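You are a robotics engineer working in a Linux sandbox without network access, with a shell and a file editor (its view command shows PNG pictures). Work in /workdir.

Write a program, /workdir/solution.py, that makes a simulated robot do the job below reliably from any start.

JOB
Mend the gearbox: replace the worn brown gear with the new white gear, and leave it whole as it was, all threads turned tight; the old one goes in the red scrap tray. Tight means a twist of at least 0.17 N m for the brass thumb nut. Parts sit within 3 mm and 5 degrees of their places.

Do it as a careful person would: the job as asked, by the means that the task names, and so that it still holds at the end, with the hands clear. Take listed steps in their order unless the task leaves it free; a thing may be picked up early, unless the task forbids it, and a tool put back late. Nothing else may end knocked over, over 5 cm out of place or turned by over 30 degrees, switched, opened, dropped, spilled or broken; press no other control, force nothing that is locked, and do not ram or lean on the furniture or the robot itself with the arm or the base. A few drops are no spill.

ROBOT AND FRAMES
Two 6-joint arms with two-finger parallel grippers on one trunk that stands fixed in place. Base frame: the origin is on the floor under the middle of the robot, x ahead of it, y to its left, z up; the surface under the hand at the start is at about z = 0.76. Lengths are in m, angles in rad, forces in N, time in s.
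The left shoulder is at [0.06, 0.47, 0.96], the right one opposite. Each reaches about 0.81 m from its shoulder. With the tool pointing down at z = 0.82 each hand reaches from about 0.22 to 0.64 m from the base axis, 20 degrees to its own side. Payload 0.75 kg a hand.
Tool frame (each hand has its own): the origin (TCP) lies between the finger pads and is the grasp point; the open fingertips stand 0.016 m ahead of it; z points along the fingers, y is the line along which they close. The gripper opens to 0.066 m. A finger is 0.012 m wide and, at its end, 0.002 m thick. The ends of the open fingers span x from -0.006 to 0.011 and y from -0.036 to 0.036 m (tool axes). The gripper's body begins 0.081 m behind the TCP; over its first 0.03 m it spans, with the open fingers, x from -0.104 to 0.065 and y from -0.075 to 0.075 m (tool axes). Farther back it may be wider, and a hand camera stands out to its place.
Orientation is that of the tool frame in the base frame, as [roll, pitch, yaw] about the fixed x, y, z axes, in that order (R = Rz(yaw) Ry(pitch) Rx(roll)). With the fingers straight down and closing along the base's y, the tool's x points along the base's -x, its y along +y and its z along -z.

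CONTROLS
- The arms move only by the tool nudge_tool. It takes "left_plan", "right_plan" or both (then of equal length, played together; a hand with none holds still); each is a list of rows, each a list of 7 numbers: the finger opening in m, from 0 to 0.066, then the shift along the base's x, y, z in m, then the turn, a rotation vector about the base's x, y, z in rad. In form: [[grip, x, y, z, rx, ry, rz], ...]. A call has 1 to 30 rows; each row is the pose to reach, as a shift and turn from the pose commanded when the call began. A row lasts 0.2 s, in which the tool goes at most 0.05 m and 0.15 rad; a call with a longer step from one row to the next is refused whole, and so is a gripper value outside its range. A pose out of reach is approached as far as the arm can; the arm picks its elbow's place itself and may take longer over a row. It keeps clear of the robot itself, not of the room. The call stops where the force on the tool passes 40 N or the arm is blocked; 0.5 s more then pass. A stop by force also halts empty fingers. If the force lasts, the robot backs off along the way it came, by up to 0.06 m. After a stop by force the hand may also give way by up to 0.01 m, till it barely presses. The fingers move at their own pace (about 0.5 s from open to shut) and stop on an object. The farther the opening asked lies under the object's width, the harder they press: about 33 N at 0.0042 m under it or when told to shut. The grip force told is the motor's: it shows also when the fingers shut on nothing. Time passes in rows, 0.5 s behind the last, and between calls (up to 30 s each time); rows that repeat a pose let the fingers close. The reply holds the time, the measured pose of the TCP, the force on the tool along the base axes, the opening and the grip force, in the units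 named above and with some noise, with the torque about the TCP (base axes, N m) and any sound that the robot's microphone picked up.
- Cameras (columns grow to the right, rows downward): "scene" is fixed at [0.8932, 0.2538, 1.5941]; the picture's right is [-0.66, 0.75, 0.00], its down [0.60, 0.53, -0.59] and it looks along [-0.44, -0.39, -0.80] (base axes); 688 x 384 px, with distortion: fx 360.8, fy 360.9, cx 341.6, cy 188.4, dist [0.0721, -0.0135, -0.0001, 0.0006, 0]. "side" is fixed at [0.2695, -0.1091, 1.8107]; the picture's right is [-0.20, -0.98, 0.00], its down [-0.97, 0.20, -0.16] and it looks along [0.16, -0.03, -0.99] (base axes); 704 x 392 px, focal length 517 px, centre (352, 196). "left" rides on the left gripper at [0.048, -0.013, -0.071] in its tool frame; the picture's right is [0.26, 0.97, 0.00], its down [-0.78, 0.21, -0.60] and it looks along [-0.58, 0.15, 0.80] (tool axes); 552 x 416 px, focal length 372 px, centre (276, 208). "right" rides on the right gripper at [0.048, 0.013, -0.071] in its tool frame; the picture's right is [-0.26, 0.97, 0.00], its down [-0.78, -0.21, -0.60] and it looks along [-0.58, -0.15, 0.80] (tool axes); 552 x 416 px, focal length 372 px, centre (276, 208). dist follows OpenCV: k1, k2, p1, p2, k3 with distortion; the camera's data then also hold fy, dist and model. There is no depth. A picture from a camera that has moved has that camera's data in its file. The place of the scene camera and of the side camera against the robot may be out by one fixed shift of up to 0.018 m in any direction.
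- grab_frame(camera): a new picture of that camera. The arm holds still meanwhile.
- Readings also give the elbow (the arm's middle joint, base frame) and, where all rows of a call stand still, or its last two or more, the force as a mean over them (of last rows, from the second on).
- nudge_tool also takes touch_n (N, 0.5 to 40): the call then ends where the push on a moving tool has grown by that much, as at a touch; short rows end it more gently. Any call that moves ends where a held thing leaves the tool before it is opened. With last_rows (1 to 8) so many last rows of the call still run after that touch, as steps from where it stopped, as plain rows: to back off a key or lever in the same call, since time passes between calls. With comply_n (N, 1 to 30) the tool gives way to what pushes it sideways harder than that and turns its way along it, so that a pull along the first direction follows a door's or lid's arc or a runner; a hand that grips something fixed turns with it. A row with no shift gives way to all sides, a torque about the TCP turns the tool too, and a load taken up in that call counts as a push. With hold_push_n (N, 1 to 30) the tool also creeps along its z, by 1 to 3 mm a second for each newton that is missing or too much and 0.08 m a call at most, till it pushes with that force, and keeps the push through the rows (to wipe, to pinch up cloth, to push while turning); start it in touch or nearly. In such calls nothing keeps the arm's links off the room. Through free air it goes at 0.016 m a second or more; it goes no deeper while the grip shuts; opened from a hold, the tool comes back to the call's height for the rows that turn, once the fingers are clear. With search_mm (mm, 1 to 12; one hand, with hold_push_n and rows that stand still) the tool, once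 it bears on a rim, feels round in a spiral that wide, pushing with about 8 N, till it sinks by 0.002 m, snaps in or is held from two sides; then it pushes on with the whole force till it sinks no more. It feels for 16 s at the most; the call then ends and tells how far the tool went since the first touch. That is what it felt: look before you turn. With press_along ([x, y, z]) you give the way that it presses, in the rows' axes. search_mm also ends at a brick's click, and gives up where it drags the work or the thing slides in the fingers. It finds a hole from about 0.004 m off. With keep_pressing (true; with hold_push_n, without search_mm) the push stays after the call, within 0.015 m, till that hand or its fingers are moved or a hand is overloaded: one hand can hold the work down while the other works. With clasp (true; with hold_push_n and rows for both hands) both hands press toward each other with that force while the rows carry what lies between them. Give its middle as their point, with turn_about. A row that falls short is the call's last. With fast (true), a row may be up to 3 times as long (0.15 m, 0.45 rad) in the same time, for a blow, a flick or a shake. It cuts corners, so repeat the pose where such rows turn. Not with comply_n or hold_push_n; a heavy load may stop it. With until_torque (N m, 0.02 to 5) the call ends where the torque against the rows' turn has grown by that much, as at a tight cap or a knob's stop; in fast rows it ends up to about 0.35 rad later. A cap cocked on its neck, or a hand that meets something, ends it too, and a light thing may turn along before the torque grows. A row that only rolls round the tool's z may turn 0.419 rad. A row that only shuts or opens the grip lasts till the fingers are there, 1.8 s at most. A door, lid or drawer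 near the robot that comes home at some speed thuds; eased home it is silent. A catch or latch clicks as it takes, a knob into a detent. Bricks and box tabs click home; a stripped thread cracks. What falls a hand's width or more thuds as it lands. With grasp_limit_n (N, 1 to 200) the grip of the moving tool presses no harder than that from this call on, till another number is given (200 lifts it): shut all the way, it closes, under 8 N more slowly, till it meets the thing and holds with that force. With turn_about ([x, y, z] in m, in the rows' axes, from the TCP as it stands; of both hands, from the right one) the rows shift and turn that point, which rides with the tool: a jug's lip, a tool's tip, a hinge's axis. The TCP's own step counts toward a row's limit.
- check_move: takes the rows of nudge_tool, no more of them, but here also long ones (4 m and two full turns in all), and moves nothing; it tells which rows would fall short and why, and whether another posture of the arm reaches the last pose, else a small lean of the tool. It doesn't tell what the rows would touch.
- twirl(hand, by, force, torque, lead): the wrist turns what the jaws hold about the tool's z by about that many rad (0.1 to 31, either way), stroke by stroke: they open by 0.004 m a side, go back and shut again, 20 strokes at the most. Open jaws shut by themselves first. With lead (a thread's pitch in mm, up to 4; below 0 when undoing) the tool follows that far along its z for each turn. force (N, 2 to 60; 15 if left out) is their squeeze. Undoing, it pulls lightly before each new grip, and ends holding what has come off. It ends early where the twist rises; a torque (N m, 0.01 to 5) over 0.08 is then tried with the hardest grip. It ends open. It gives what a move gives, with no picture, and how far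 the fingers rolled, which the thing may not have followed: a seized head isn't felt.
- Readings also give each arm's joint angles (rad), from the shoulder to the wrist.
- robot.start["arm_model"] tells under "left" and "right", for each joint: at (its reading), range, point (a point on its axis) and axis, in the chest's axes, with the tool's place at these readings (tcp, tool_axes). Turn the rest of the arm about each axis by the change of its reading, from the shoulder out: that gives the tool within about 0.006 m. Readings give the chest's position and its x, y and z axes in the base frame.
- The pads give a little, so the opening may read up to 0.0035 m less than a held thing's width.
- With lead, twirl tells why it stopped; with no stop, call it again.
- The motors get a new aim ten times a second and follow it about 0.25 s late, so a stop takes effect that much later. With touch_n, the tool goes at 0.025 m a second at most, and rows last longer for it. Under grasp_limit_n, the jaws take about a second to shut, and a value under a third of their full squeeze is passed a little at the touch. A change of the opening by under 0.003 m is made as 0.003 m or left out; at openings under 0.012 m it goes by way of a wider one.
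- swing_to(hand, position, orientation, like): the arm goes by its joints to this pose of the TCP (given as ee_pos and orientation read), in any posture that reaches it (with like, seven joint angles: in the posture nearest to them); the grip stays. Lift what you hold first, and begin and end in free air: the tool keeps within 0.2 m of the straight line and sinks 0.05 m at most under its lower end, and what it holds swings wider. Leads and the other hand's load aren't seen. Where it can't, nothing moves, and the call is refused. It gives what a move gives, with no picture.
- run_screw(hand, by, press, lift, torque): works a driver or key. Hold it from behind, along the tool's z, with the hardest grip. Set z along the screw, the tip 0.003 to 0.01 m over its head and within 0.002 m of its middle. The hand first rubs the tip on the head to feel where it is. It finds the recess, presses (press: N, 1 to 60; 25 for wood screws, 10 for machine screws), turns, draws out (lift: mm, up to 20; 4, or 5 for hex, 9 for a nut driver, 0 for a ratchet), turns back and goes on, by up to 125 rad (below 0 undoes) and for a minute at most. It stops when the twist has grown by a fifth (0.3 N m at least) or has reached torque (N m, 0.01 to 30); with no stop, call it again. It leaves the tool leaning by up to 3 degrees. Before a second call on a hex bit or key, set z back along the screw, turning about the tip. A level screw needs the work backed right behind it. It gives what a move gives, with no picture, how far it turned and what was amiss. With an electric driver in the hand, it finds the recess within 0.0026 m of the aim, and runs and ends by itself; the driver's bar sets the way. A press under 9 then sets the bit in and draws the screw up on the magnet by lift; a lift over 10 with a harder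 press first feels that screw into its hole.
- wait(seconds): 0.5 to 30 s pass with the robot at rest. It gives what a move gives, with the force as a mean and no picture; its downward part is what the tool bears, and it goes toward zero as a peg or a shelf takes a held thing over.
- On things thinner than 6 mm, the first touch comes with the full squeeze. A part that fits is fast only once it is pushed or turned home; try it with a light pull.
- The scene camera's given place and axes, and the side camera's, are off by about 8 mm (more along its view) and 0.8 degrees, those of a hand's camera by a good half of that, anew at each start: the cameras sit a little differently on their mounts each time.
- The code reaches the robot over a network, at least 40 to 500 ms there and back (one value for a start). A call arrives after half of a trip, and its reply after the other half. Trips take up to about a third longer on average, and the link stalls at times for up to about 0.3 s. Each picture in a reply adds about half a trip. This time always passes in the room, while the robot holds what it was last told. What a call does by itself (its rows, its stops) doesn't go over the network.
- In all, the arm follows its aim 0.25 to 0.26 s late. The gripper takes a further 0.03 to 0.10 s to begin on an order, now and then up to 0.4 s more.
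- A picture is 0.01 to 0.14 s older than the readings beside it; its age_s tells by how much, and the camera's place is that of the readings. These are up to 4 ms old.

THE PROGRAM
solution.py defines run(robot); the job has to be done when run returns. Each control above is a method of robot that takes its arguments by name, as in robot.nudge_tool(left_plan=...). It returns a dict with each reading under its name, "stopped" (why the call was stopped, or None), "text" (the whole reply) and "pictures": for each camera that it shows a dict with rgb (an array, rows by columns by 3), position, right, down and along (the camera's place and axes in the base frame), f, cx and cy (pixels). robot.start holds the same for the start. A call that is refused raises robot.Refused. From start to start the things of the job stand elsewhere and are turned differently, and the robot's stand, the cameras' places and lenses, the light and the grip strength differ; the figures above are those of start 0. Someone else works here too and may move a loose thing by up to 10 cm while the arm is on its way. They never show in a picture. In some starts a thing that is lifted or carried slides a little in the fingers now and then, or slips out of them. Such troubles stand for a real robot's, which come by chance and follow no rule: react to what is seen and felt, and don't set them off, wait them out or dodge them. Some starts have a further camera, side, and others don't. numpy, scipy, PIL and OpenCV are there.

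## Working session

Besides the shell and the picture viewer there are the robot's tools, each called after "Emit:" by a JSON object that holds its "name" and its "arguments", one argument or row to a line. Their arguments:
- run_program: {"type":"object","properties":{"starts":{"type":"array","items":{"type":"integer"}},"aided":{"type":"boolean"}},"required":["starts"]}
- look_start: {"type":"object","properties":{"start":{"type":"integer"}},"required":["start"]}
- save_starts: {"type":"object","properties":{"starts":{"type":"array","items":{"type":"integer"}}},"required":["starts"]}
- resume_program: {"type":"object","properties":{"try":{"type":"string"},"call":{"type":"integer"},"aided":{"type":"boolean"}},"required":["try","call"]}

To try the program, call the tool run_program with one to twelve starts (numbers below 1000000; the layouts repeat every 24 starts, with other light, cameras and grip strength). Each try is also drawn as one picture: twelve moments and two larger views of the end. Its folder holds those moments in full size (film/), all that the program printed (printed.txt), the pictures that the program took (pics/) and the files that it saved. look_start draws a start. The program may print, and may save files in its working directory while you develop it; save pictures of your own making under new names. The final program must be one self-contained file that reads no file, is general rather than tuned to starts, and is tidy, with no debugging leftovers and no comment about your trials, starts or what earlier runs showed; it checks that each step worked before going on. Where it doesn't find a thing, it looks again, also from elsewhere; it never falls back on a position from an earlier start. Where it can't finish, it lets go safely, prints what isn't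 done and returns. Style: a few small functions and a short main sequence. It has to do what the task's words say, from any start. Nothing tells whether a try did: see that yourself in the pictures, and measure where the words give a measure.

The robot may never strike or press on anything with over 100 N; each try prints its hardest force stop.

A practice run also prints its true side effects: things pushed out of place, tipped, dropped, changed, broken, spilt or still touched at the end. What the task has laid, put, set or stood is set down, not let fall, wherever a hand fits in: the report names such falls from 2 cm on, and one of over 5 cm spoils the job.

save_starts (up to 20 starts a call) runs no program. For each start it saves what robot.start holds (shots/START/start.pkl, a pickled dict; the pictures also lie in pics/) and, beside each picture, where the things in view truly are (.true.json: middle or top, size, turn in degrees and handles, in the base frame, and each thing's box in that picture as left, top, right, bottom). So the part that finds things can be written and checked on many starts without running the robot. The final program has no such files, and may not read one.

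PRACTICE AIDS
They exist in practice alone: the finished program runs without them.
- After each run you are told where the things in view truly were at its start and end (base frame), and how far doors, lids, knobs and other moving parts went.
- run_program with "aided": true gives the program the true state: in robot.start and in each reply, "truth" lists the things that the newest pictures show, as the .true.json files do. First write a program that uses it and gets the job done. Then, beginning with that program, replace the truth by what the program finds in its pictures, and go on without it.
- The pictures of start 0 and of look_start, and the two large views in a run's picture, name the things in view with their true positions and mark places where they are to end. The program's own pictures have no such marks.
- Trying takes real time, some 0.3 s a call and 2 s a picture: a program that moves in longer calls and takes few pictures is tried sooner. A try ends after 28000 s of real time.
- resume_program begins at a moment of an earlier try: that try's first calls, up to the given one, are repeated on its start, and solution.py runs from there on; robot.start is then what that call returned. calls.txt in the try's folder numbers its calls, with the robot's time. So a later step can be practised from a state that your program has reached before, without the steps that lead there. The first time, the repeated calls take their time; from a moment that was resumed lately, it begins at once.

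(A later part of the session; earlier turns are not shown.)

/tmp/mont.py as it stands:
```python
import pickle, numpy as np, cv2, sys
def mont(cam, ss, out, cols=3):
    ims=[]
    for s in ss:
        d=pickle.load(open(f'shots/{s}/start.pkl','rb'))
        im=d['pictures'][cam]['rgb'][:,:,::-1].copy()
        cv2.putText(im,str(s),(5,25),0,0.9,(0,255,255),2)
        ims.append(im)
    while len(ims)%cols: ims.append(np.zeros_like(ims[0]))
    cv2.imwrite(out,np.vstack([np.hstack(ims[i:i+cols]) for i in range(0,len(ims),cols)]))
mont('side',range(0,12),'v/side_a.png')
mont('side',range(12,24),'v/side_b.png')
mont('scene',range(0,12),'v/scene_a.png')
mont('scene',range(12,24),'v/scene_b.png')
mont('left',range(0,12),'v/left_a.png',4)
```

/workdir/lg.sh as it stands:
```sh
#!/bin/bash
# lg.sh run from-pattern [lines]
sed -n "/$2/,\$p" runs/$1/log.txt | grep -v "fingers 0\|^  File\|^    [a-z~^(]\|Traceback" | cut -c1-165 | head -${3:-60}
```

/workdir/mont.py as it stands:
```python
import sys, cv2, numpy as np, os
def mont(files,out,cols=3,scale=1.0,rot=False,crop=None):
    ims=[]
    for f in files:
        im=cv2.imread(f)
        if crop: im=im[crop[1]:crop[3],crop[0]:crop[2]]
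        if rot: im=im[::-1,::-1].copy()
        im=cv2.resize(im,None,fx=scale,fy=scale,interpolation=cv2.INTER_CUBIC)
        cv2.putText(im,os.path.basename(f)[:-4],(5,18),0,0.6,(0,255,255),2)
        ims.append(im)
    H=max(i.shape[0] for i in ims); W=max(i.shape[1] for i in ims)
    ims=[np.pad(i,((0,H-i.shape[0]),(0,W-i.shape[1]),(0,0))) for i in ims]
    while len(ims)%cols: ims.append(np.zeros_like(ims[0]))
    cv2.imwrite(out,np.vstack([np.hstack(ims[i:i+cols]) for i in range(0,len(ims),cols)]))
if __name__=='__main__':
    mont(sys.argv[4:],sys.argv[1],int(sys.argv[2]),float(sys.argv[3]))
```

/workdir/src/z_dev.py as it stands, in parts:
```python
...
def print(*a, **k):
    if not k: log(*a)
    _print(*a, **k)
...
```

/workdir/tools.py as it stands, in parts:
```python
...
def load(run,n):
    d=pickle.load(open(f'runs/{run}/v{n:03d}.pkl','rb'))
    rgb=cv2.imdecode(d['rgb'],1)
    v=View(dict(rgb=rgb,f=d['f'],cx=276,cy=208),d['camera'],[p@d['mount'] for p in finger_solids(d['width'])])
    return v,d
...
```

View /workdir/runs/022_start2/film.png

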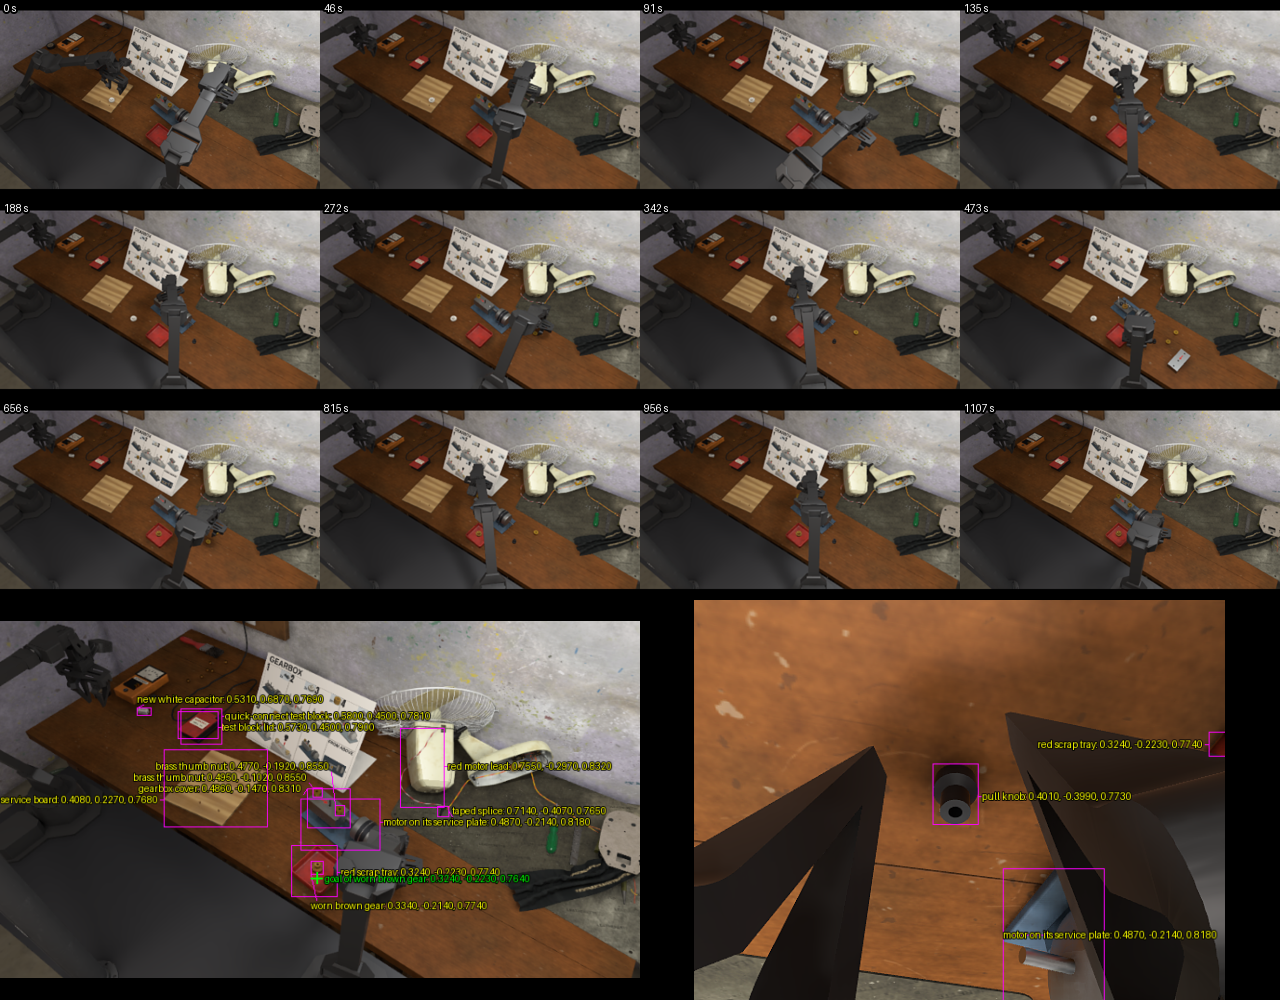

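```bash
cd /workdir && for r in 022_start2 022_start18 022_start1 022_start0; do echo == $r; sed -n '/STEP 2 /,/STEP 3 /p' runs/$r/log.txt | grep -v "track box\|settle" | cut -c1-150 | tail -14; done; ./lg.sh 022_start2 "STEP 13" 5;  ./lg.sh 022_start18 "STEP 13" 5; ./lg.sh 022_start0 "STEP 9" 5
```

```text
== 022_start2
[74 p30 t142]     grip r G [ 9.2  0.1 45.8] z[0.1 0.2] F[4.5 5.  4.4] w20.3 ff 33.0
[75 p31 t142]       fit KNOB 0.69 at [ 490.8 -154.8  862.2] tilt 0.0 yaw -101.6
[75 p31 t142]     hold [-0.59  0.27 26.96] tilt [ 0.11 -0.2 ]
[76 p31 t144]       SOUND ['heard: pop']
[76 p31 t144]     line miss [3.1 2.  2.8] r G [ 5.9  2.8 67.7] z[-0.6  0.7] F[-0.7 -0.1 -5.5] w20.3
[76 p31 t144]   spot knob [ 344. -410.  760.]
[78 p32 t148]       fit KNOB 0.64 at [ 348.  -405.8  813.4] tilt 2.4 yaw -169.3
[78 p32 t148]     hold [-0.57  0.3  26.95] tilt [ 0.15 -0.2 ]
[79 p32 t152]     line miss [-0.2 -1.3 -0.4] r W [ 343.3 -411.6  786.6] z[ 0.3 -0.3] F[2.  0.7 3.8] w20.3
[80 p32 t154]     line miss [ 1.5 -1.3  8.4] r W [ 345.  -411.5  786. ] z[ 0.1 -0. ] F[-15.3  -3.6  31.2] w20.3
[82 p32 t157]     grip r W [ 356.5 -408.8  793.8] z[3.1 0.7] F[-1.7 -0.6 -4.5] w46.1 ff 0.1
[83 p32 t160]     line miss [ 2.   0.  -0.5] r W [ 356.3 -409.2  833.2] z[3.4 0.7] F[-0.3 -1.1 -6.7] w46.1
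[84 p33 t160]       track KNOB 0.10 at [ 367.  -399.7  769.7] tilt 0.7 yaw -169.8
[84 p33 t160] STEP 3 take_off thumb nut real 227 cpu 21
== 022_start18
[69 p28 t129]     grip r G [12.4 -0.1 45. ] z[-15.6  -0.2] F[7.7 3.7 7.8] w20.3 ff 33.1
[70 p29 t129]       fit KNOB 0.84 at [519.5 -91.4 860.3] tilt 0.1 yaw -87.3
[70 p29 t129]     hold [ 3.76  0.   26.4 ] tilt [-15.5    0.24]
[71 p29 t131]       SOUND ['heard: pop']
[71 p29 t131]     line miss [4.7 3.5 9. ] r G [ 8.3  5.  73.4] z[-16.2   0.6] F[-0.5  1.2 -6.3] w20.3
[71 p29 t131]   spot knob [ 392. -317.  760.]
[73 p30 t135]       fit KNOB 0.80 at [ 396.3 -315.   816.4] tilt 3.0 yaw -150.1
[73 p30 t135]     hold [ 3.72 -0.07 26.49] tilt [-15.48   0.21]
[74 p30 t140]     line miss [-0.5 -1.4 -1. ] r W [ 388.5 -320.2  785.4] z[13.3  7.9] F[1.6 1.3 3.9] w20.3
[75 p30 t142]     line miss [4.5 1.  7.7] r W [ 393.5 -317.8  784.1] z[14.1  8.3] F[-10.1  -4.1  18.9] w20.3
[77 p30 t145]     grip r W [ 396.1 -316.6  786.6] z[14.9  8.4] F[-0.1  0.8  1.8] w46.4 ff 0.0
[78 p30 t149]     line miss [5.1 4.4 8.5] r W [ 390.8 -318.1  833.3] z[15.9  9.2] F[ 6.8  3.9 -4. ] w46.4
[79 p31 t149]       track KNOB 0.82 at [ 400.  -313.8  757.1] tilt 0.5 yaw -150.1
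[79 p31 t149] STEP 3 take_off thumb nut real 204 cpu 18
== 022_start1
[54 p25 t120]     grip l G [ 6.9 -0.3 41. ] z[-0.4 -0.5] F[-9.9  8.9  0.9] w19.1 ff 33.1
[55 p26 t120]       fit KNOB 0.69 at [469.5  88.9 860.5] tilt 0.1 yaw -78.7
[55 p26 t120]     hold [-0.92  0.05 22.68] tilt [ 0.52 -0.46]
[56 p26 t124]       SOUND ['heard: pop']
[56 p26 t124]     line miss [ 0.5 -0.3 -0.2] l G [ 7.7  0.6 60.5] z[-0.3 -0.3] F[-0.2  0.5 -5. ] w19.1
[56 p26 t124]   spot knob [320.  85. 760.]
[58 p27 t127]       fit KNOB 0.62 at [323.3  83.7 809.5] tilt 2.4 yaw -60.2
[58 p27 t127]     hold [-0.54 -0.04 21.79] tilt [ 0.6  -0.46]
[59 p27 t132]     line miss [-1.7  1.9 -0.8] l W [318.   87.6 781.9] z[-1.   0.5] F[-2.9  4.   3. ] w19.1
[60 p27 t135]     line miss [ 0.8 -1.5  7.2] l W [320.6  84.2 780.1] z[-0.5 -0.1] F[-6.3  8.2 11.6] w19.1
[62 p27 t138]     grip l W [323.7  80.3 783.7] z[ 0.4 -1.1] F[ 2.  -3.6 -4.8] w46.0 ff 0.0
[63 p27 t142]     line miss [ 2.1 -2.9  0.4] l W [325.6  78.2 824.1] z[ 0.5 -1.3] F[ 0.  -0.8 -5.7] w46.0
[64 p28 t142]       track KNOB 0.27 at [323.1  76.9 762.6] tilt 0.8 yaw -59.9
[64 p28 t142] STEP 3 take_off thumb nut real 187 cpu 18
== 022_start0
[74 p32 t138]     grip r G [10.4 -0.4 45.1] z[-6.7 -0. ] F[-10.4  -6.7   0.7] w20.1 ff 32.7
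[75 p33 t138]       fit KNOB 0.77 at [ 519.8 -130.1  861.1] tilt 0.1 yaw -79.6
[75 p33 t138]     hold [ 1.14  0.09 26.51] tilt [-6.57  0.1 ]
[76 p33 t140]       SOUND ['heard: pop']
[76 p33 t140]     line miss [1.3 0.7 3.5] r G [ 9.5  1.6 67.9] z[-6.7  0. ] F[-1.9 -1.2 -4.2] w20.1
[76 p33 t140]   spot knob [ 365. -113.  760.]
[78 p34 t144]       fit KNOB 0.75 at [ 367.2 -112.7  804.1] tilt 2.3 yaw -129.7
[78 p34 t144]     hold [ 1.12  0.11 26.57] tilt [-6.51  0.09]
[79 p34 t148]     line miss [0.3 0.6 0.7] r W [ 364.2 -113.9  787.1] z[4.4 4.8] F[-0.5  1.9  2.9] w20.1
[80 p34 t150]     line miss [0.1 1.8 6.2] r W [ 364.  -112.8  784.4] z[4.2 5.6] F[-3.7 -3.  11.9] w20.1
[82 p34 t153]     grip r W [ 366.1 -110.1  786.9] z[4.7 6.4] F[ 0.1  0.5 -6.6] w46.4 ff 0.0
[83 p34 t156]     line miss [-1.7 -2.3 -2.2] r W [ 361.1 -116.8  824.3] z[4.4 5.9] F[ 4.9  5.9 -5. ] w46.4
[84 p35 t156]       track KNOB 0.67 at [ 367.6 -108.3  759. ] tilt 0.6 yaw -129.6
[84 p35 t156] STEP 3 take_off thumb nut real 218 cpu 17
[612 p183 t1102] STEP 13 put_on knob real 1614 cpu 39
[615 p184 t1107]       track KNOB 0.11 at [ 365.1 -394.8  775.7] tilt 0.0 yaw -169.8
                                                               ~^^^^
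                                ~~~~~~~^^^^^^^^^^^^^
<run_path>.Setback: the knob is not where it was
[729 p217 t1333] STEP 13 put_on knob real 1899 cpu 47
[732 p218 t1338]       track KNOB 0.04 at [ 401.1 -312.7  758.4] tilt 0.0 yaw -150.1
                                                               ~^^^^
                                ~~~~~~~^^^^^^^^^^^^^
<run_path>.Setback: the knob is not where it was
[341 p114 t664] STEP 9 put_on collar real 847 cpu 27
[344 p115 t669]       track COLLAR 0.10 at [342.3  -9.3 767.5] tilt 0.0 yaw -120.0
                                                               ~^^^^
                                ~~~~~~~^^^^^^^^^^^^^
<run_path>.Setback: the collar is not where it was
```

```bash
cd /workdir && sed -n '/428 p143/,/STEP 12/p' runs/022_start2/log.txt | grep -v "settle\|track NUT" | cut -c1-185 | head -90
```

```text
[428 p143 t801]       STOP stopped in row 13 (right hand): the held thing left the tool; the commanded pose is now the measured one
[428 p143 t801]     send {'grasp_limit_n': 15} r G [-56.1 -17.   26.4] z[-2.2  1. ] F[-8.  -7.5 -1.8] w0.0 M[ 0.06 -0.05  0.01] q6 2.07
[430 p143 t805]     line miss [2.  1.5 1.1] r G [-60.  -16.7  52.3] z[-2.8  1. ] F[-0.2  0.9 -5.5] w36.0
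[432 p144 t809]       track box 0.88 at [ 492.6 -145.4  843.4] tilt 0.4 yaw -101.3
[434 p145 t812]       track box 0.87 at [ 492.3 -145.5  843.2] tilt 0.4 yaw -101.3
[436 p146 t815]       track box 0.85 at [ 492.4 -145.4  843.2] tilt 0.3 yaw -101.3
[437 p146 t818]     line miss [-2.2  0.7 -2.7] r G [-45.7  -2.7  22.6] z[-1.8  1.2] F[1.8 2.  2.8] w36.0
[441 p147 t822]       track box 0.74 at [ 491.8 -146.   843.3] tilt 0.1 yaw -101.4
[441 p147 t822]    NUT -0.03 [ 1.81 -0.18  3.16] [ 0.29 -0.1  -0.49]
[442 p147 t825]     line miss [1.7 1.8 1.3] r G [-47.6  -0.8  47.6] z[-1.9  1.5] F[-0.6  0.8 -5.9] w36.0
[444 p148 t826]       track box 0.84 at [ 492.1 -145.8  843.2] tilt 0.0 yaw -101.4
[446 p149 t829]       track box 0.83 at [ 491.7 -145.8  843.1] tilt 0.1 yaw -101.4
[448 p150 t832]       track box 0.82 at [ 491.9 -145.8  843. ] tilt 0.0 yaw -101.3
[449 p150 t835]     line miss [-0.9  1.1  2.5] r G [-46.5  -1.4  27.7] z[-1.8  1.7] F[1.5 2.  3.9] w36.0
[450 p150 t836]     line miss [0.4 0.8 2. ] r G [-46.5  -0.1  27.2] z[-2.   1.6] F[-14.8 -12.2  -0.8] w36.0
[452 p150 t839]     send {'grasp_limit_n': 12} r G [-48.   -0.   29.2] z[-2.3  1.6] F[1.9 2.  0.7] w24.4 M[ 0.    0.18 -0.1 ] q6 -0.40
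[453 p150 t841]    TORQUE 12 0 -0.106 -0.289 10.1
[454 p150 t843]    TORQUE 12 1 -0.237 -0.176 9.8
[455 p150 t844]    TORQUE 12 2 -0.246 -0.056 10.4
[456 p150 t846]    TORQUE 12 3 -0.217 0.058 11.2
[457 p150 t847]    TORQUE 12 4 -0.193 0.185 11.4
[458 p150 t848]    TORQUE 12 5 -0.196 0.308 9.3
[459 p150 t850]     grip r G [-46.1   1.2  29.6] z[-2.   1.5] F[-9.7 -8.9 -1.3] w35.7 ff 0.0
[463 p151 t854]       track box 0.85 at [ 491.7 -146.   843.1] tilt 0.1 yaw -101.3
[463 p151 t854]    NUT 0.37 [-3.08 -0.91 -5.64] [-0.52  0.36  1.  ]
[464 p151 t857]     line miss [ 0.5  1.4 -1.7] r G [-48.6   2.8  53.7] z[-2.1  1.5] F[ 0.5  1.8 -5.5] w35.7
[466 p152 t858]       track box 0.82 at [ 491.9 -145.7  842. ] tilt 0.1 yaw -101.4
[468 p153 t860]       track box 0.79 at [ 491.8 -146.1  842.9] tilt 0.1 yaw -101.3
[470 p154 t864]       track box 0.85 at [ 491.8 -146.   843. ] tilt 0.0 yaw -101.4
[471 p154 t866]     line miss [ 0.1 -0.1 -0.5] r G [-45.5  -0.2  24.3] z[-1.7  1.2] F[1.3 1.  3. ] w35.7
[473 p154 t869]     send {'grasp_limit_n': 20} r G [-47.1  -0.2  25.3] z[-2.   1.4] F[ 2.8  3.1 -0.3] w24.1 M[ 0.13 -0.03 -0.04] q6 -0.41
[474 p154 t871]    TORQUE 20 0 -0.088 -0.295 19.5
[475 p154 t872]    TORQUE 20 1 -0.313 -0.176 19.2
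[476 p154 t874]    TORQUE 20 2 -0.323 -0.057 19.4
[477 p154 t875]    TORQUE 20 3 -0.304 0.063 20.8
[478 p154 t877]    TORQUE 20 4 -0.206 0.184 20.2
[479 p154 t878]    TORQUE 20 5 -0.216 0.304 18.4
[480 p154 t880]     grip r G [-45.9   0.7  25.5] z[-1.6  1.5] F[-9.3 -9.3 -0.1] w35.7 ff 0.0
[484 p155 t884]       track box 0.77 at [ 492.  -145.6  843.2] tilt 0.2 yaw -101.4
[484 p155 t884]    NUT 0.65 [-1.66 -0.26 -1.92] [ 0.21 -0.26  0.84]
[486 p155 t887]    TORQUE 200 0 -0.226 -0.291 33.1
[487 p155 t888]    TORQUE 200 1 -0.334 -0.172 32.9
[488 p155 t890]    TORQUE 200 2 -0.520 -0.054 33.4
[489 p155 t891]    TORQUE 200 3 -0.369 0.065 33.5
[490 p155 t892]    TORQUE 200 4 -0.349 0.187 33.0
[491 p155 t894]    TORQUE 200 5 -0.248 0.311 32.9
[492 p155 t896]     grip r G [-45.2   0.6  27. ] z[-1.8  1.5] F[-12.3  -9.   -2.7] w35.4 ff 0.0
[495 p155 t902]     line miss [1.4 1.6 1.3] r G [-47.5   1.3  67. ] z[-1.9  1.4] F[-1.5 -0.7 -5.1] w35.4
[496 p156 t902]       track box 0.85 at [ 491.8 -145.8  843.2] tilt 0.2 yaw -101.5
[496 p156 t902]       match NUT 0.80 at [ 500.4 -100.6  843.6] tilt 0.1 yaw -101.5
[496 p156 t902]    CONFIRM thumb nut [-0.01 -0.56  0.37] 0.8023255813953488
[496 p156 t902] STEP 12 put_on thumb nut real 1285 cpu 36
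```

```bash
cd /workdir && grep "track box\|STEP\|TORQUE .* 0 \|SOUND\|STOP" runs/022_start18/log.txt | awk '{ if ($0 ~ /track box/) { y=$NF; if (last=="" || (y-last)>0.6 || (last-y)>0.6) {print; last=y} } else print }' | cut -c1-150
```

```text
[0 p0 t0] STEP 0 prepare real 0 cpu 1
[8 p4 t12]       track box 0.90 at [ 514.9 -104.2  840.4] tilt 3.4 yaw -88.4
[12 p6 t20]       track box 0.78 at [520.2 -83.7 845.6] tilt 0.1 yaw -87.5
[34 p17 t62] STEP 1 stage new gear real 91 cpu 13
[57 p24 t105] STEP 2 take_off knob real 149 cpu 17
[71 p29 t131]       SOUND ['heard: pop']
[79 p31 t149] STEP 3 take_off thumb nut real 204 cpu 18
[140 p48 t274] STEP 4 take_off thumb nut real 373 cpu 20
[219 p72 t420]       track box 0.86 at [516.7 -83.3 841.2] tilt 0.1 yaw -86.3
[247 p80 t472] STEP 5 take_off cover real 625 cpu 25
[268 p87 t514] STEP 6 take_off collar real 675 cpu 26
[289 p94 t554] STEP 7 scrap worn gear real 721 cpu 27
[316 p104 t603] STEP 8 put_on new gear real 774 cpu 28
[343 p114 t649] STEP 9 put_on collar real 838 cpu 29
[364 p121 t687] STEP 10 put_on cover real 891 cpu 30
[387 p130 t730]       STOP stopped in row 2 (right hand): it sank and bears again, or is held from two sides; the commanded pose is now the measured o
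[392 p131 t738] STEP 11 put_on thumb nut real 975 cpu 31
[428 p143 t801]       track box 0.68 at [518.1 -83.2 841.6] tilt 0.1 yaw -85.6
[435 p145 t817]       STOP stopped in row 9 (right hand): the arm was blocked (hand on something outside); the commanded pose is now the measured one
[439 p146 t824]       track box 0.69 at [526.8 -78.2 841.9] tilt 0.1 yaw -89.7
[488 p160 t925]       STOP stopped in row 8 (right hand): the held thing left the tool; the commanded pose is now the measured one
[492 p161 t932]       track box 0.80 at [533.5 -73.9 841.3] tilt 0.2 yaw -92.1
[499 p163 t946]       STOP stopped in row 6 (right hand): the held thing left the tool; the commanded pose is now the measured one
[507 p166 t959]       track box 0.90 at [534.4 -74.  842.6] tilt 0.5 yaw -92.7
[513 p167 t968]       track box 0.71 at [533.9 -75.1 841.7] tilt 0.2 yaw -92.1
[515 p167 t972]    TORQUE 12 0 -0.022 -0.282 9.5
[527 p168 t988]    TORQUE 20 0 -0.086 -0.282 18.8
[539 p169 t1005]    TORQUE 200 0 -0.181 -0.287 33.4
[549 p170 t1021] STEP 12 put_on thumb nut real 1420 cpu 37
[651 p201 t1210]       STOP stopped in row 10 (right hand): the held thing left the tool; the commanded pose is now the measured one
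[655 p202 t1218]       track box 0.75 at [538.2 -71.4 841. ] tilt 0.3 yaw -93.8
[662 p204 t1232]       STOP stopped in row 6 (right hand): the held thing left the tool; the commanded pose is now the measured one
[677 p208 t1256]    TORQUE 12 0 -0.073 -0.287 9.4
[698 p212 t1288]    TORQUE 20 0 -0.265 -0.294 19.2
[719 p216 t1319]    TORQUE 200 0 -0.241 -0.289 32.6
[729 p217 t1333] STEP 13 put_on knob real 1899 cpu 47
```

```bash
cd /workdir && sed -n '/STEP 4/,/STEP 5/p' runs/022_start18/log.txt | grep  "NUT [0-9-]*\.[0-9]* \[\|send\|grip\|hold" | cut -c1-175; sed -n '/STEP 11/,/STEP 12/p' runs/022_start18/log.txt | grep -v "track box\|track NUT\|fit NUT" | cut -c1-195 | sed -n '8,62p'; grep -l twirl old/* runs/*/solution.py 2>/dev/null | head
```

```text
[153 p53 t293]    NUT 0.26 [ 1.2  -0.44  0.3 ] [-0.17  0.04 -0.43]
[154 p53 t298]     send {'grasp_limit_n': 15} r G [-42.7  -1.8  27.6] z[-11.3  13.1] F[ 4.5  5.1 -1.6] w36.2 M[ 0.11 -0.01 -0.11] q6 -2.69
[157 p54 t303]    NUT 0.94 [ 1.02 -0.75  0.02] [-0.22  0.05 -0.39]
[158 p54 t308]     send {'grasp_limit_n': 15} r G [-43.9  -2.9  28. ] z[-11.3  12.9] F[ 1.1  0.7 -0.8] w36.2 M[ 0.07 -0.16 -0.09] q6 -2.69
[161 p55 t313]    NUT 1.88 [0.91 0.04 0.51] [-0.11  0.2  -0.52]
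[162 p55 t318]     send {'grasp_limit_n': 15} r G [-43.7  -3.3  28.3] z[-11.4  12.9] F[-0.3  0.1 -1.1] w36.2 M[-0.03 -0.02 -0.05] q6 -2.70
[165 p56 t323]    NUT 2.83 [ 0.82 -1.57 -0.13] [-0.3   0.5  -0.58]
[166 p56 t328]     send {'grasp_limit_n': 15} r G [-44.4  -4.6  28.6] z[-11.2  12.9] F[-7.1 -6.1 -1.6] w36.2 M[ 0.16 -0.04 -0.13] q6 -2.69
[169 p57 t333]    NUT 3.35 [ 3.34 -1.64  0.37] [-0.11  0.22 -1.15]
[179 p60 t352]     send {'grasp_limit_n': 15} r G [-43.8  -2.   34.2] z[-11.3  13. ] F[0.7 0.4 0.1] w35.5 M[-0.09  0.15 -0.08] q6 -2.69
[182 p61 t357]    NUT 4.46 [-2.42 -0.45 -5.19] [-0.27  0.6  -0.2 ]
[192 p64 t376]     send {'grasp_limit_n': 15} r G [-42.9  -2.8  34.4] z[-11.   12.8] F[-6.  -4.2 -1.5] w35.5 M[ 0.08  0.07 -0.09] q6 -2.69
[195 p65 t381]    NUT 5.30 [-0.53  0.86 -3.38] [ 0.1   0.09 -0.1 ]
[205 p68 t401]     send {'grasp_limit_n': 15} r G [-43.8  -2.7  30.1] z[-10.8  12.8] F[ 0.7  1.  -1.5] w36.0 M[ 0.12 -0.05 -0.11] q6 -2.69
[208 p69 t406]    NUT 6.20 [ 0.8  -1.37  2.42] [ 0.41  0.12 -0.77]
[211 p70 t409]    NUT 5.62 [ 0.81 -1.73  0.81] [-0.2   0.11  0.42]
[212 p70 t411]     grip r G [-44.1  -1.8  31. ] z[-10.7  12.7] F[2.4 1.6 0.3] w23.4 ff 32.6
[213 p71 t411]     hold [ 6.47  0.07 23.17] tilt [-18.37   0.09]
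[216 p71 t417]     grip r G [-42.9  -5.9  29.2] z[-10.3  12.2] F[-6.9 -6.7 -2.8] w36.4 ff 0.0
[219 p72 t420]    NUT 6.20 [1.26 1.58 8.53] [ 0.41  0.1  -0.33]
[229 p75 t440]     send {'grasp_limit_n': 15} r G [-42.9  -2.4  35. ] z[-10.1  12.4] F[-11.3 -12.4  -1.2] w36.4 M[ 0.09  0.03 -0.1 ] q6 -2.68
[232 p76 t445]    NUT 6.48 [-0.41  0.59 -0.8 ] [ 0.31  0.16 -0.3 ]
[235 p77 t449]    NUT 5.75 [-1.43 -0.5  -2.03] [-0.47  0.66  0.26]
[236 p77 t450]     grip r G [-44.9  -1.9  33.6] z[-10.5  12.8] F[1.  0.4 0.1] w23.6 ff 33.0
[237 p78 t450]     hold [ 6.03  0.   27.52] tilt [-16.57  -0.14]
[241 p79 t458]     hold [ 6.81  0.03 26.65] tilt [-16.75  -0.13]
[245 p79 t469]     grip r W [ 438.2 -386.3  790. ] z[18.  3.] F[-1.   0.8  1.1] w46.4 ff 0.1
[403 p135 t757]     hold [ 6.61  0.02 25.74] tilt [-17.75   0.15]
[404 p135 t760]     settle miss [-1.1  0.7  0.5] r G [-45.6  -2.3  54.5] z[-11.3  13.7] F[0.9 1.2 2.7] w23.2
[405 p136 t760]     hold [ 6.62  0.04 25.71] tilt [-17.76   0.13]
[406 p136 t764]     settle miss [ 0.6 -0.8 -0.9] r G [-44.   -0.7  41.1] z[-11.6  13.2] F[4.  3.8 3.3] w23.2
[407 p137 t764]     hold [ 6.71  0.08 25.57] tilt [-17.78   0.08]
[408 p137 t767]     settle miss [-0.1 -0.3 -0.7] r G [-44.6  -1.2  41.2] z[-11.5  13.7] F[2.  1.3 1.8] w23.2
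[409 p138 t767]     hold [ 6.71  0.09 25.57] tilt [-17.77   0.05]
[410 p138 t770]     line miss [-1.3 -1.1  2.1] r G [-43.9  -2.5  33.5] z[-11.1  13.1] F[ 5.1  4.6 11.7] w23.2
[411 p138 t772]     grip r G [-43.2  -3.5  31.8] z[-10.9  12.9] F[-6.5 -5.9 -1.5] w36.3 ff 0.1
[414 p139 t776]    NUT 6.19 [1.18 1.42 3.57] [-0.9   0.73  0.58]
[415 p139 t778]     line miss [2.1 2.2 0.6] r G [-44.5  -1.6  54.2] z[-11.1  13.2] F[-0.7  0.3 -4.7] w36.3
[418 p140 t783]     settle miss [-0.2 -0.6 -1.4] r G [-43.2  -2.8  52.7] z[-10.1  12.2] F[-1.5 -1.6  2.1] w36.3
[420 p141 t786]     line miss [-0.5 -0.9  1.1] r G [-42.9  -3.1  33.3] z[-10.5  12.5] F[9.  8.1 1.6] w36.3
[422 p141 t792]     send {'grasp_limit_n': 15, 'hold_push_n': 4, 'press_along': [0, 0, -1]} r G [-44.4  -0.4  19.8] z[-11.6  13.8] F[-2.5 -1.7  2.1] w35.8 M[ 0.14 -0.15  0.06] q6 2.70
[425 p142 t797]    NUT 5.47 [-1.01 -3.03  8.22] [-1.64  1.47  0.34]
[426 p142 t800]     line miss [2.  2.  0.2] r G [-48.7   0.8  48.3] z[-11.6  13.7] F[ 0.7  1.  -6.9] w36.0
[429 p143 t805]     settle miss [ 2.6 -2.1 -0.9] r G [-41.6  -0.3  52.6] z[-10.1  12.7] F[1.8 0.6 3.2] w36.0
[431 p144 t808]     settle miss [-1.8 -0.3 -3.9] r G [-43.7  -4.5  49.5] z[-10.1  12.1] F[ 0.3 -0.2  0.9] w36.0
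[433 p145 t811]     line miss [-0.4 -0.8 -3. ] r G [-43.   -3.1  28.3] z[-9.9 12.3] F[2.8 2.7 3.1] w36.0
[435 p145 t817]       STOP stopped in row 9 (right hand): the arm was blocked (hand on something outside); the commanded pose is now the measured one
[435 p145 t817]     send {'grasp_limit_n': 15, 'hold_push_n': 4, 'press_along': [0, 0, -1]} r G [-34.9   6.3  22.5] z[-8.6 15.3] F[ 2.2  2.9 -1.3] w16.8 M[0.02 0.13 0.03] q6 -0.59
[437 p145 t821]     line miss [2.4 2.6 1.6] r G [-36.8  11.9  50.2] z[-9.  16.3] F[ 0.1 -1.1 -5. ] w35.8
[440 p146 t827]     settle miss [-2.7  1.2 -2. ] r G [-44.5  -5.6  50.3] z[-13.   13.8] F[-3.3 -3.6  2.8] w35.8
[442 p147 t830]     settle miss [0.  0.6 0.7] r G [-43.8  -3.   52.9] z[-13.4  14.4] F[1.2 2.6 3.3] w35.8
[444 p148 t834]     line miss [-0.2 -0.4  0.4] r G [-42.8  -3.2  31.5] z[-13.3  14.5] F[ 1.8 -0.3  4.2] w35.8
[446 p148 t839]     send {'grasp_limit_n': 15} r G [-43.2  -2.4  33.7] z[-13.6  14.5] F[ 0.8  0.3 -0.3] w36.2 M[-0.15  0.1   0.09] q6 2.69
[449 p149 t844]    NUT 3.21 [-3.31 -1.16 -8.12] [-1.22  0.91  0.87]
[450 p149 t847]     line miss [1.7 1.  0.9] r G [-45.4   2.1  63.3] z[-13.8  15.1] F[-0.7  0.9 -5.1] w36.2
[453 p150 t851]     settle miss [-1.5 -2.2 -4.4] r G [-41.1  -4.5  48.8] z[-12.8  13.8] F[5.2 4.4 3.5] w36.2
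[455 p151 t855]     settle miss [-1.   0.6 -1.1] r G [-43.8  -4.1  49.5] z[-13.4  14.2] F[-7.  -6.2 -0.3] w36.2
[457 p152 t858]     line miss [-1.3 -0.6 -3.1] r G [-42.6  -4.3  25.8] z[-12.9  14.1] F[1.7 1.5 4.5] w36.2
[459 p152 t864]     send {'grasp_limit_n': 15} r G [-43.7  -3.4  28.4] z[-13.1  14.4] F[ 1.3  1.  -1.8] w36.2 M[-0.2   0.05  0.13] q6 2.69
[462 p153 t868]    NUT 2.70 [-1.61 -1.   -2.06] [-0.54  0.32  0.77]
[463 p153 t874]     send {'grasp_limit_n': 15} r G [-43.5  -2.4  29.4] z[-13.2  14.3] F[-5.  -5.1 -2.7] w36.3 M[ 0.05 -0.12  0.09] q6 2.70
[466 p154 t878]    NUT 1.68 [ 0.48  0.96 -0.17] [-0.03  0.12  0.44]
[467 p154 t883]     send {'grasp_limit_n': 15} r G [-42.8  -3.6  28.5] z[-13.   14.1] F[ 0.3 -0.2 -0.3] w36.2 M[ 0.05 -0.09  0.1 ] q6 2.69
[470 p155 t888]    NUT 0.83 [-0.33  1.   -2.02] [-0.3   0.1   0.53]
[471 p155 t893]     send {'grasp_limit_n': 15} r G [-42.7  -3.5  29.8] z[-13.1  14.3] F[ 1.8  1.6 -0.5] w36.0 M[-0.06 -0.08  0.15] q6 2.69
[474 p156 t898]    NUT 0.10 [ 0.18  1.03 -4.88] [-0.29  0.04  0.65]
[475 p156 t901]     line miss [ 2.1  1.6 -0.9] r G [-43.9  -1.   55.2] z[-13.2  14.3] F[-0.3 -0.3 -4.6] w36.0
[478 p157 t905]     settle miss [-1.4  0.6  1. ] r G [-43.9  -4.3  50.3] z[-13.   13.7] F[1.4 1.6 4. ] w36.0
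[480 p158 t908]     settle miss [ 0.8 -1.  -3.5] r G [-42.2  -2.2  43.7] z[-12.9  14.3] F[5.5 4.2 2.4] w36.0
[482 p159 t911]     line miss [ 0.4 -1.8  0.3] r G [-41.4  -2.6  26.5] z[-13.1  14.1] F[1.8 1.7 3.1] w36.0
[484 p159 t917]     send {'grasp_limit_n': 15} r G [-43.   -3.   26.4] z[-13.3  14.2] F[ 0.7  0.2 -1.1] w36.2 M[0.01 0.04 0.06] q6 2.69
[487 p160 t922]    NUT -0.66 [-0.41  1.4  -0.1 ] [ 0.   -0.23  0.84]
[488 p160 t925]       STOP stopped in row 8 (right hand): the held thing left the tool; the commanded pose is now the measured one
[488 p160 t925]     send {'grasp_limit_n': 15} r G [-29.5  -2.5  22. ] z[-11.5  13. ] F[-1.   0.1 -0.2] w2.9 M[-0.02  0.14 -0.1 ] q6 -0.10
[490 p160 t929]     line miss [2.6 2.3 2.4] r G [-31.7  -0.1  49.4] z[-11.7  13.3] F[ 1.5  0.  -3.9] w36.0
[493 p161 t935]     settle miss [-1.1 -1.2 -3.6] r G [-41.5  -4.3  45. ] z[-15.2  15.3] F[-0.2 -0.1  2.3] w36.0
[495 p162 t938]     settle miss [-1.2  1.1 -1.2] r G [-43.9  -4.4  45.8] z[-14.8  14.7] F[-2.5 -2.9  2.1] w36.0
[497 p163 t941]     line miss [-0.7 -0.3  1.1] r G [-42.5  -3.8  25.8] z[-14.9  14.9] F[-2.4 -1.2  3. ] w36.0
[499 p163 t946]       STOP stopped in row 6 (right hand): the held thing left the tool; the commanded pose is now the measured one
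[499 p163 t946]     send {'grasp_limit_n': 15} r G [-25.8   4.7  21.6] z[-13.5  14.6] F[-2.5 -2.5 -0.5] w0.0 M[ 0.04 -0.13  0.01] q6 -0.82
[501 p163 t950]     line miss [ 1.4  1.6 -1.6] r G [-26.5   7.2  46.3] z[-13.2  14.5] F[-0.5  0.2 -5.6] w36.0
[504 p164 t956]     settle miss [-2.2  1.2 -1.6] r G [-43.9  -5.5  46.2] z[-15.3  15.1] F[-7.8 -7.2  0.3] w36.0
runs/008_start2/solution.py
```

```bash
cd /workdir && sed -n '/STEP 10/,$p' runs/022_start1/log.txt | cut -c1-175 | grep -v "^ \|Trace" | head -80;  sed -n '/STEP 10/,/STEP 11/p' runs/022_start18/log.txt | cut -c1-175 | tail -32
```

```text
[337 p114 t760] STEP 10 put_on cover real 936 cpu 30
[339 p115 t764]       track box 0.87 at [468.4  97.1 842. ] tilt 0.2 yaw -78.6
[342 p116 t771]       track COVER 0.92 at [364.4 574.7 755.6] tilt 0.4 yaw 20.3
[343 p116 t774]     settle miss [-2.1  0.7  0.3] l W [362.3 575.4 807.9] z[ 0.2 -0.1] F[1.2 0.4 2.9] w66.0
[344 p117 t774]       track COVER 0.89 at [365.  574.7 756.1] tilt 0.2 yaw 20.3
[345 p117 t778]     settle miss [ 0.  -0.1 -0.8] l W [365.1 574.6 807.2] z[-0.3 -0. ] F[-0.1 -0.5  2.7] w66.0
[346 p118 t778]       track COVER 0.92 at [365.  575.  755.6] tilt 0.3 yaw 20.3
[347 p118 t782]     line miss [-0.8 -1.  -0.6] l W [364.2 574.  785. ] z[-0.3 -0. ] F[ 1.4 -0.1  3.9] w66.0
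[348 p118 t783]     grip l W [363.9 574.2 784.8] z[-0.3  0. ] F[0.3 0.  3.6] w55.2 ff 33.3
[349 p119 t783]       fit COVER 0.81 at [365.1 574.8 755.8] tilt 0.3 yaw 20.2
[349 p119 t783]     hold [-1.51  0.08 28.96] tilt [ 0.04 -0.14]
[350 p119 t787]     line miss [ 1.8  0.6 -0.1] l W [365.7 574.8 804.8] z[-0.2 -0.1] F[-0.8 -0.3 -6.4] w55.2
[352 p120 t792]       fit COVER 0.12 at [476.4  94.  904.8] tilt 1.4 yaw -79.3
[352 p120 t792]       match COVER 0.50 at [474.9 101.6 898.9] tilt 1.3 yaw -78.4
[352 p120 t792]     hold [ 5.92  0.18 34.81] tilt [-0.08 -0.15]
[353 p120 t796]     settle miss [-1.3  0.3 -3.8] l G [13.4 -1.3 48.6] z[-0.3 -0.5] F[-2.9  1.5  2.1] w55.2
[354 p121 t796]       fit COVER 0.49 at [468.5  89.7 855.7] tilt 0.5 yaw -79.3
[354 p121 t796]       match COVER 0.50 at [468.7  89.7 855.7] tilt 0.3 yaw -79.3
[354 p121 t796]     hold [ 5.88  0.19 34.84] tilt [-0.04 -0.18]
[355 p121 t800]     settle miss [-1.3 -1.5 -1.1] l G [15.  -1.7 39.2] z[0.1 0.1] F[-2.9  2.1  0.5] w55.2
[356 p122 t800]       fit COVER 0.50 at [468.8  87.9 846.4] tilt 0.3 yaw -78.6
[356 p122 t800]       match COVER 0.46 at [469.   88.9 846.1] tilt 1.4 yaw -78.6
[356 p122 t800]     hold [ 5.96  0.22 34.83] tilt [-0.06 -0.18]
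[357 p122 t804]     settle miss [0.5 2.2 1.2] l G [11.8  0.8 41.5] z[-0.  -0.4] F[-11.8  10.6  -0.8] w55.2
[358 p123 t804]       fit COVER 0.24 at [470.4  91.4 847.3] tilt 0.3 yaw -78.3
[358 p123 t804]       match COVER 0.48 at [470.1  92.3 849.3] tilt 5.5 yaw -78.8
[358 p123 t804]     hold [ 5.96  0.22 34.83] tilt [-0.06 -0.18]
[359 p123 t808]     settle miss [ 1.3 -0.   1.1] l G [14.2  1.2 41.5] z[0.2 0.1] F[-6.6  6.2  2. ] w55.2
[360 p124 t808]       fit COVER 0.26 at [471.6  89.  847.2] tilt 0.3 yaw -78.3
[360 p124 t808]       match COVER 0.45 at [472.4  81.2 850.3] tilt 8.7 yaw -78.0
[360 p124 t808]     hold [ 5.96  0.22 34.83] tilt [-0.06 -0.18]
[361 p124 t812]     settle miss [ 0.4 -0.7  0.5] l G [14.7  0.2 40.9] z[-0.2 -0.1] F[-8.5  9.1  0.8] w55.2
[362 p125 t812]       fit COVER 0.26 at [470.6  88.3 846.7] tilt 0.2 yaw -78.3
[362 p125 t812]       match COVER 0.39 at [470.9  81.2 850.2] tilt 10.0 yaw -78.0
[362 p125 t812]     hold [ 5.96  0.22 34.83] tilt [-0.06 -0.18]
[363 p125 t816]     line miss [ 0.2 -1.2  6.7] l G [15.2 -0.2 36.6] z[0.9 0.5] F[ 11.3 -12.1   6.8] w55.2
[364 p125 t833]     send {'hold_push_n': 5, 'search_mm': 5} l G [15.5 -6.9 36.2] z[1.5 1. ] F[ 11.3 -11.1   7.3] w55.2 M[ 0.16 -0.01 -0.04] q6 0.60
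[365 p125 t836]     line miss [-2.9 -3.5  3. ] l G [16.7 -3.6 57.9] z[ 0.4 -0.5] F[-9.   8.4 -3. ] w55.2
[366 p126 t836]       fit COVER 0.13 at [467.5  85.1 864.8] tilt 0.4 yaw -77.7
[366 p126 t836]       match COVER 0.39 at [468.4  83.4 869.5] tilt 11.5 yaw -78.5
[366 p126 t836]     hold [ 5.96  0.22 34.83] tilt [-0.06 -0.18]
[367 p126 t839]     settle miss [-1.   3.1 -9.4] l G [10.7 -0.5 43. ] z[-1.1 -0.7] F[-13.3  12.3  -1.5] w55.2
[368 p127 t839]       fit COVER 0.12 at [468.9  93.1 851.4] tilt 1.4 yaw -77.4
[368 p127 t839]       match COVER 0.41 at [468.1  96.6 852. ] tilt 13.0 yaw -79.3
[368 p127 t839]     hold [ 5.96  0.22 34.83] tilt [-0.06 -0.18]
[369 p127 t843]     settle miss [ 0.6  0.7 -3.4] l G [13.3  0.6 36.9] z[-0.1 -0.3] F[ 2.1 -1.6 -1. ] w55.2
[370 p128 t843]       fit COVER 0.13 at [471.   90.  844.4] tilt 0.2 yaw -77.2
[370 p128 t843]       match COVER 0.39 at [471.4  89.3 849.4] tilt 12.4 yaw -78.7
[370 p128 t843]     hold [ 5.96  0.22 34.83] tilt [-0.06 -0.18]
[371 p128 t847]     settle miss [ 0.4 -0.8  4.8] l G [14.8  0.2 45.1] z[0.5 0.1] F[-3.4  2.9  0.2] w55.2
[372 p129 t847]       fit COVER 0.12 at [471.2  87.7 852.4] tilt 0.5 yaw -77.5
[372 p129 t847]       match COVER 0.40 at [471.5  88.5 859.4] tilt 13.8 yaw -79.6
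[372 p129 t847]     hold [ 5.96  0.22 34.83] tilt [-0.06 -0.18]
[373 p129 t851]     settle miss [-0.3  0.2  0.8] l G [13.6 -0.4 41.1] z[0.1 0. ] F[-4.1  2.5  1. ] w55.2
[374 p130 t851]       fit COVER 0.11 at [470.2  89.5 848.8] tilt 0.2 yaw -77.3
[374 p130 t851]       match COVER 0.39 at [470.8  89.4 855.2] tilt 14.3 yaw -79.7
[374 p130 t851]     hold [ 5.96  0.22 34.83] tilt [-0.06 -0.18]
[375 p130 t855]     line miss [ 0.7 -1.4  6.6] l G [15.4  0.3 36.5] z[0.6 0.3] F[ 7.8 -6.9 10.8] w55.2
[376 p130 t872]     send {'hold_push_n': 5, 'search_mm': 5} l G [13.9 -6.7 36.6] z[0.7 0.1] F[ 11.5 -10.7   6.6] w55.2 M[0.16 0.01 0.01] q6 0.61
[377 p130 t875]     line miss [-1.9 -2.4  1.5] l G [15.9 -2.4 56.3] z[ 0.1 -0.3] F[-13.6  12.4  -2.9] w55.2
[378 p131 t875]       fit COVER 0.12 at [468.3  87.4 864.2] tilt 0.1 yaw -77.5
[378 p131 t875]       match COVER 0.42 at [469.   87.3 870.8] tilt 14.1 yaw -79.8
[378 p131 t875]     hold [ 5.96  0.22 34.83] tilt [-0.06 -0.18]
[379 p131 t879]     settle miss [-1.   2.5 -4.5] l G [11.3 -0.6 47.8] z[-0.5 -0.4] F[-3.8  3.3  0.8] w55.2
[380 p132 t879]       fit COVER 0.10 at [469.4  91.4 854.4] tilt 0.6 yaw -77.8
[380 p132 t879]       match COVER 0.42 at [468.5  96.1 857. ] tilt 13.7 yaw -78.9
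[380 p132 t879]     hold [ 5.96  0.22 34.83] tilt [-0.06 -0.18]
[381 p132 t883]     settle miss [-0.3  1.  -1.4] l G [12.9 -0.2 38.9] z[-0.3 -0.6] F[-10.2   9.3  -1.2] w55.2
[382 p133 t883]       fit COVER 0.12 at [470.   90.2 846.1] tilt 0.6 yaw -77.3
[382 p133 t883]       match COVER 0.41 at [468.1  94.6 848.7] tilt 13.5 yaw -78.7
[382 p133 t883]     hold [ 5.96  0.22 34.83] tilt [-0.06 -0.18]
[383 p133 t887]     settle miss [ 1.  -0.8  0.6] l G [14.9  0.7 41. ] z[0.4 0.1] F[ 2.7 -3.7  1.1] w55.2
[384 p134 t887]       fit COVER 0.10 at [471.9  87.5 847. ] tilt 0.4 yaw -79.0
[384 p134 t887]       match COVER 0.41 at [470.5  91.3 850. ] tilt 12.7 yaw -78.6
[384 p134 t887]     hold [ 5.96  0.22 34.83] tilt [-0.06 -0.18]
[385 p134 t891]     settle miss [-0.9  1.2 -0.9] l G [12.6 -0.7 39.5] z[-0.3 -0.4] F[-13.9  12.2  -1.4] w55.2
[386 p135 t891]       fit COVER 0.11 at [469.2  90.4 846.6] tilt 0.5 yaw -76.8
[386 p135 t891]       match COVER 0.42 at [468.   94.9 848.9] tilt 13.4 yaw -78.6
[386 p135 t891]     hold [ 5.96  0.22 34.83] tilt [-0.06 -0.18]
[387 p135 t895]     settle miss [ 1.  -1.  -1.6] l G [15.1  0.7 38.7] z[0.4 0.1] F[ 3.9 -3.7  0.7] w55.2
[369 p123 t695]       track COVER 0.92 at [ 458.  -514.4  757.9] tilt 0.1 yaw 169.2
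[370 p123 t698]     settle miss [-0.3 -1.1 -1. ] r W [ 454.5 -514.9  810.7] z[15.7 -3. ] F[ 1.9 -1.   3.4] w65.8
[371 p124 t698]       track COVER 0.95 at [ 458.5 -514.5  757.7] tilt 0.1 yaw 169.1
[372 p124 t700]     line miss [-0.1 -0.8  1.5] r W [ 455.1 -514.7  791. ] z[15.5 -3.3] F[-2.8 -0.6  2.8] w65.8
[373 p124 t702]     grip r W [ 455.8 -513.8  790.8] z[15.5 -3. ] F[-6.5  0.5  3.2] w55.2 ff 32.6
[374 p125 t702]       fit COVER 0.95 at [ 458.7 -514.3  757.5] tilt 0.2 yaw 169.6
[374 p125 t702]     hold [ 6.38  0.07 32.86] tilt [-15.94  -0.23]
[375 p125 t704]     line miss [-0.6  0.5 -1.2] r W [ 455.2 -513.3  809.6] z[15.6 -2.9] F[ 0.5  0.6 -7.8] w55.2
[377 p126 t709]       fit COVER 0.92 at [526.5 -93.7 902.5] tilt 1.8 yaw -86.8
[377 p126 t709]     hold [ 6.56  0.05 32.94] tilt [-16.15  -0.27]
[378 p126 t712]     settle miss [-2.8 -1.1 -1.7] r G [11.9 -3.  49.2] z[-16.   0.] F[1.3 0.9 1.4] w55.2
[379 p127 t712]       fit COVER 0.90 at [514.6 -91.7 857.4] tilt 0.1 yaw -85.8
[379 p127 t712]     hold [ 6.54 -0.05 32.9 ] tilt [-16.1   -0.13]
[380 p127 t715]     settle miss [ 1.5 -1.1  0.3] r G [12.1  1.2 39.3] z[-16.2   0.3] F[-3.5 -3.1  0.6] w55.2
[381 p128 t715]       fit COVER 0.91 at [519.  -91.6 847.4] tilt 0.1 yaw -86.2
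[381 p128 t715]     hold [ 6.56 -0.05 32.92] tilt [-16.13  -0.1 ]
[382 p128 t718]     settle miss [-0.8 -0.3  0.6] r G [11.2 -1.  39.5] z[-16.3   0.4] F[2.1 1.1 2. ] w55.2
[383 p129 t718]       fit COVER 0.90 at [516.7 -90.7 847.7] tilt 0.2 yaw -86.5
[383 p129 t718]     hold [ 6.55 -0.06 32.91] tilt [-16.12  -0.08]
[384 p129 t721]     settle miss [ 0.3  0.7 -1.2] r G [10.3  0.2 37.7] z[-16.    0.1] F[-0.4 -0.2  3. ] w55.2
[385 p130 t721]       fit COVER 0.93 at [517.8 -90.  845.9] tilt 0.1 yaw -86.2
[385 p130 t721]     hold [ 6.55 -0.07 32.91] tilt [-16.12  -0.04]
[386 p130 t724]     line miss [ 0.1 -0.   4.5] r G [11.   0.  32.9] z[-15.9   0.2] F[4.2 3.4 0.8] w55.2
[387 p130 t730]       STOP stopped in row 2 (right hand): it sank and bears again, or is held from two sides; the commanded pose is now the measured one
[387 p130 t730]     send {'hold_push_n': 5, 'search_mm': 5} r G [11.1 -0.5  6.5] z[-15.4  -0.4] F[-7.6 -6.6 -1.2] w55.2 M[ 0.09 -0.04 -0.04] q6 -1.08
[388 p130 t732]     line miss [ 0.3 -0.4  3.3] r G [11.4  0.1  3.7] z[-16.    0.2] F[12.   9.7  2.8] w55.2
[389 p130 t734]     grip r G [11.9 -1.   3.7] z[-15.9  -0.2] F[-8.9 -5.5 -1.5] w66.0 ff 0.2
[391 p130 t738]     line miss [ 0.5  1.5 -1. ] r G [10.9 -0.6 40.9] z[-16.1   0.1] F[ 0.6  0.4 -4.9] w66.0
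[392 p131 t738]       track box 0.79 at [516.6 -83.1 841.6] tilt 0.0 yaw -86.4
[392 p131 t738]       match COVER 0.77 at [517.1 -91.2 811.7] tilt 0.0 yaw -86.4
[392 p131 t738]    CONFIRM cover [0.12 0.03 0.06] 0.7660818713450293
[392 p131 t738] STEP 11 put_on thumb nut real 975 cpu 31
```

```bash
cd /workdir && python mont.py v/a.png 2 0.8 runs/022_start1/o119.jpg runs/022_start1/o120.jpg runs/022_start1/o121.jpg runs/022_start2/o115.jpg; python - <<'EOF'
from tools import *
for n in (119,120,121):
    v,d=load('022_start1',n)
    print(n,d['tool'][:3,3]*1000,[ (t['name'],t.get('middle')) for t in d['truth'] if 'cover' in t['name']])
EOF
```

```text
119 [363.9  574.21 784.81] [('gearbox cover', None)]
120 [476.41  96.46 933.84] [('gearbox cover', None)]
121 [469.76  83.75 890.51] [('gearbox cover', None)]
```

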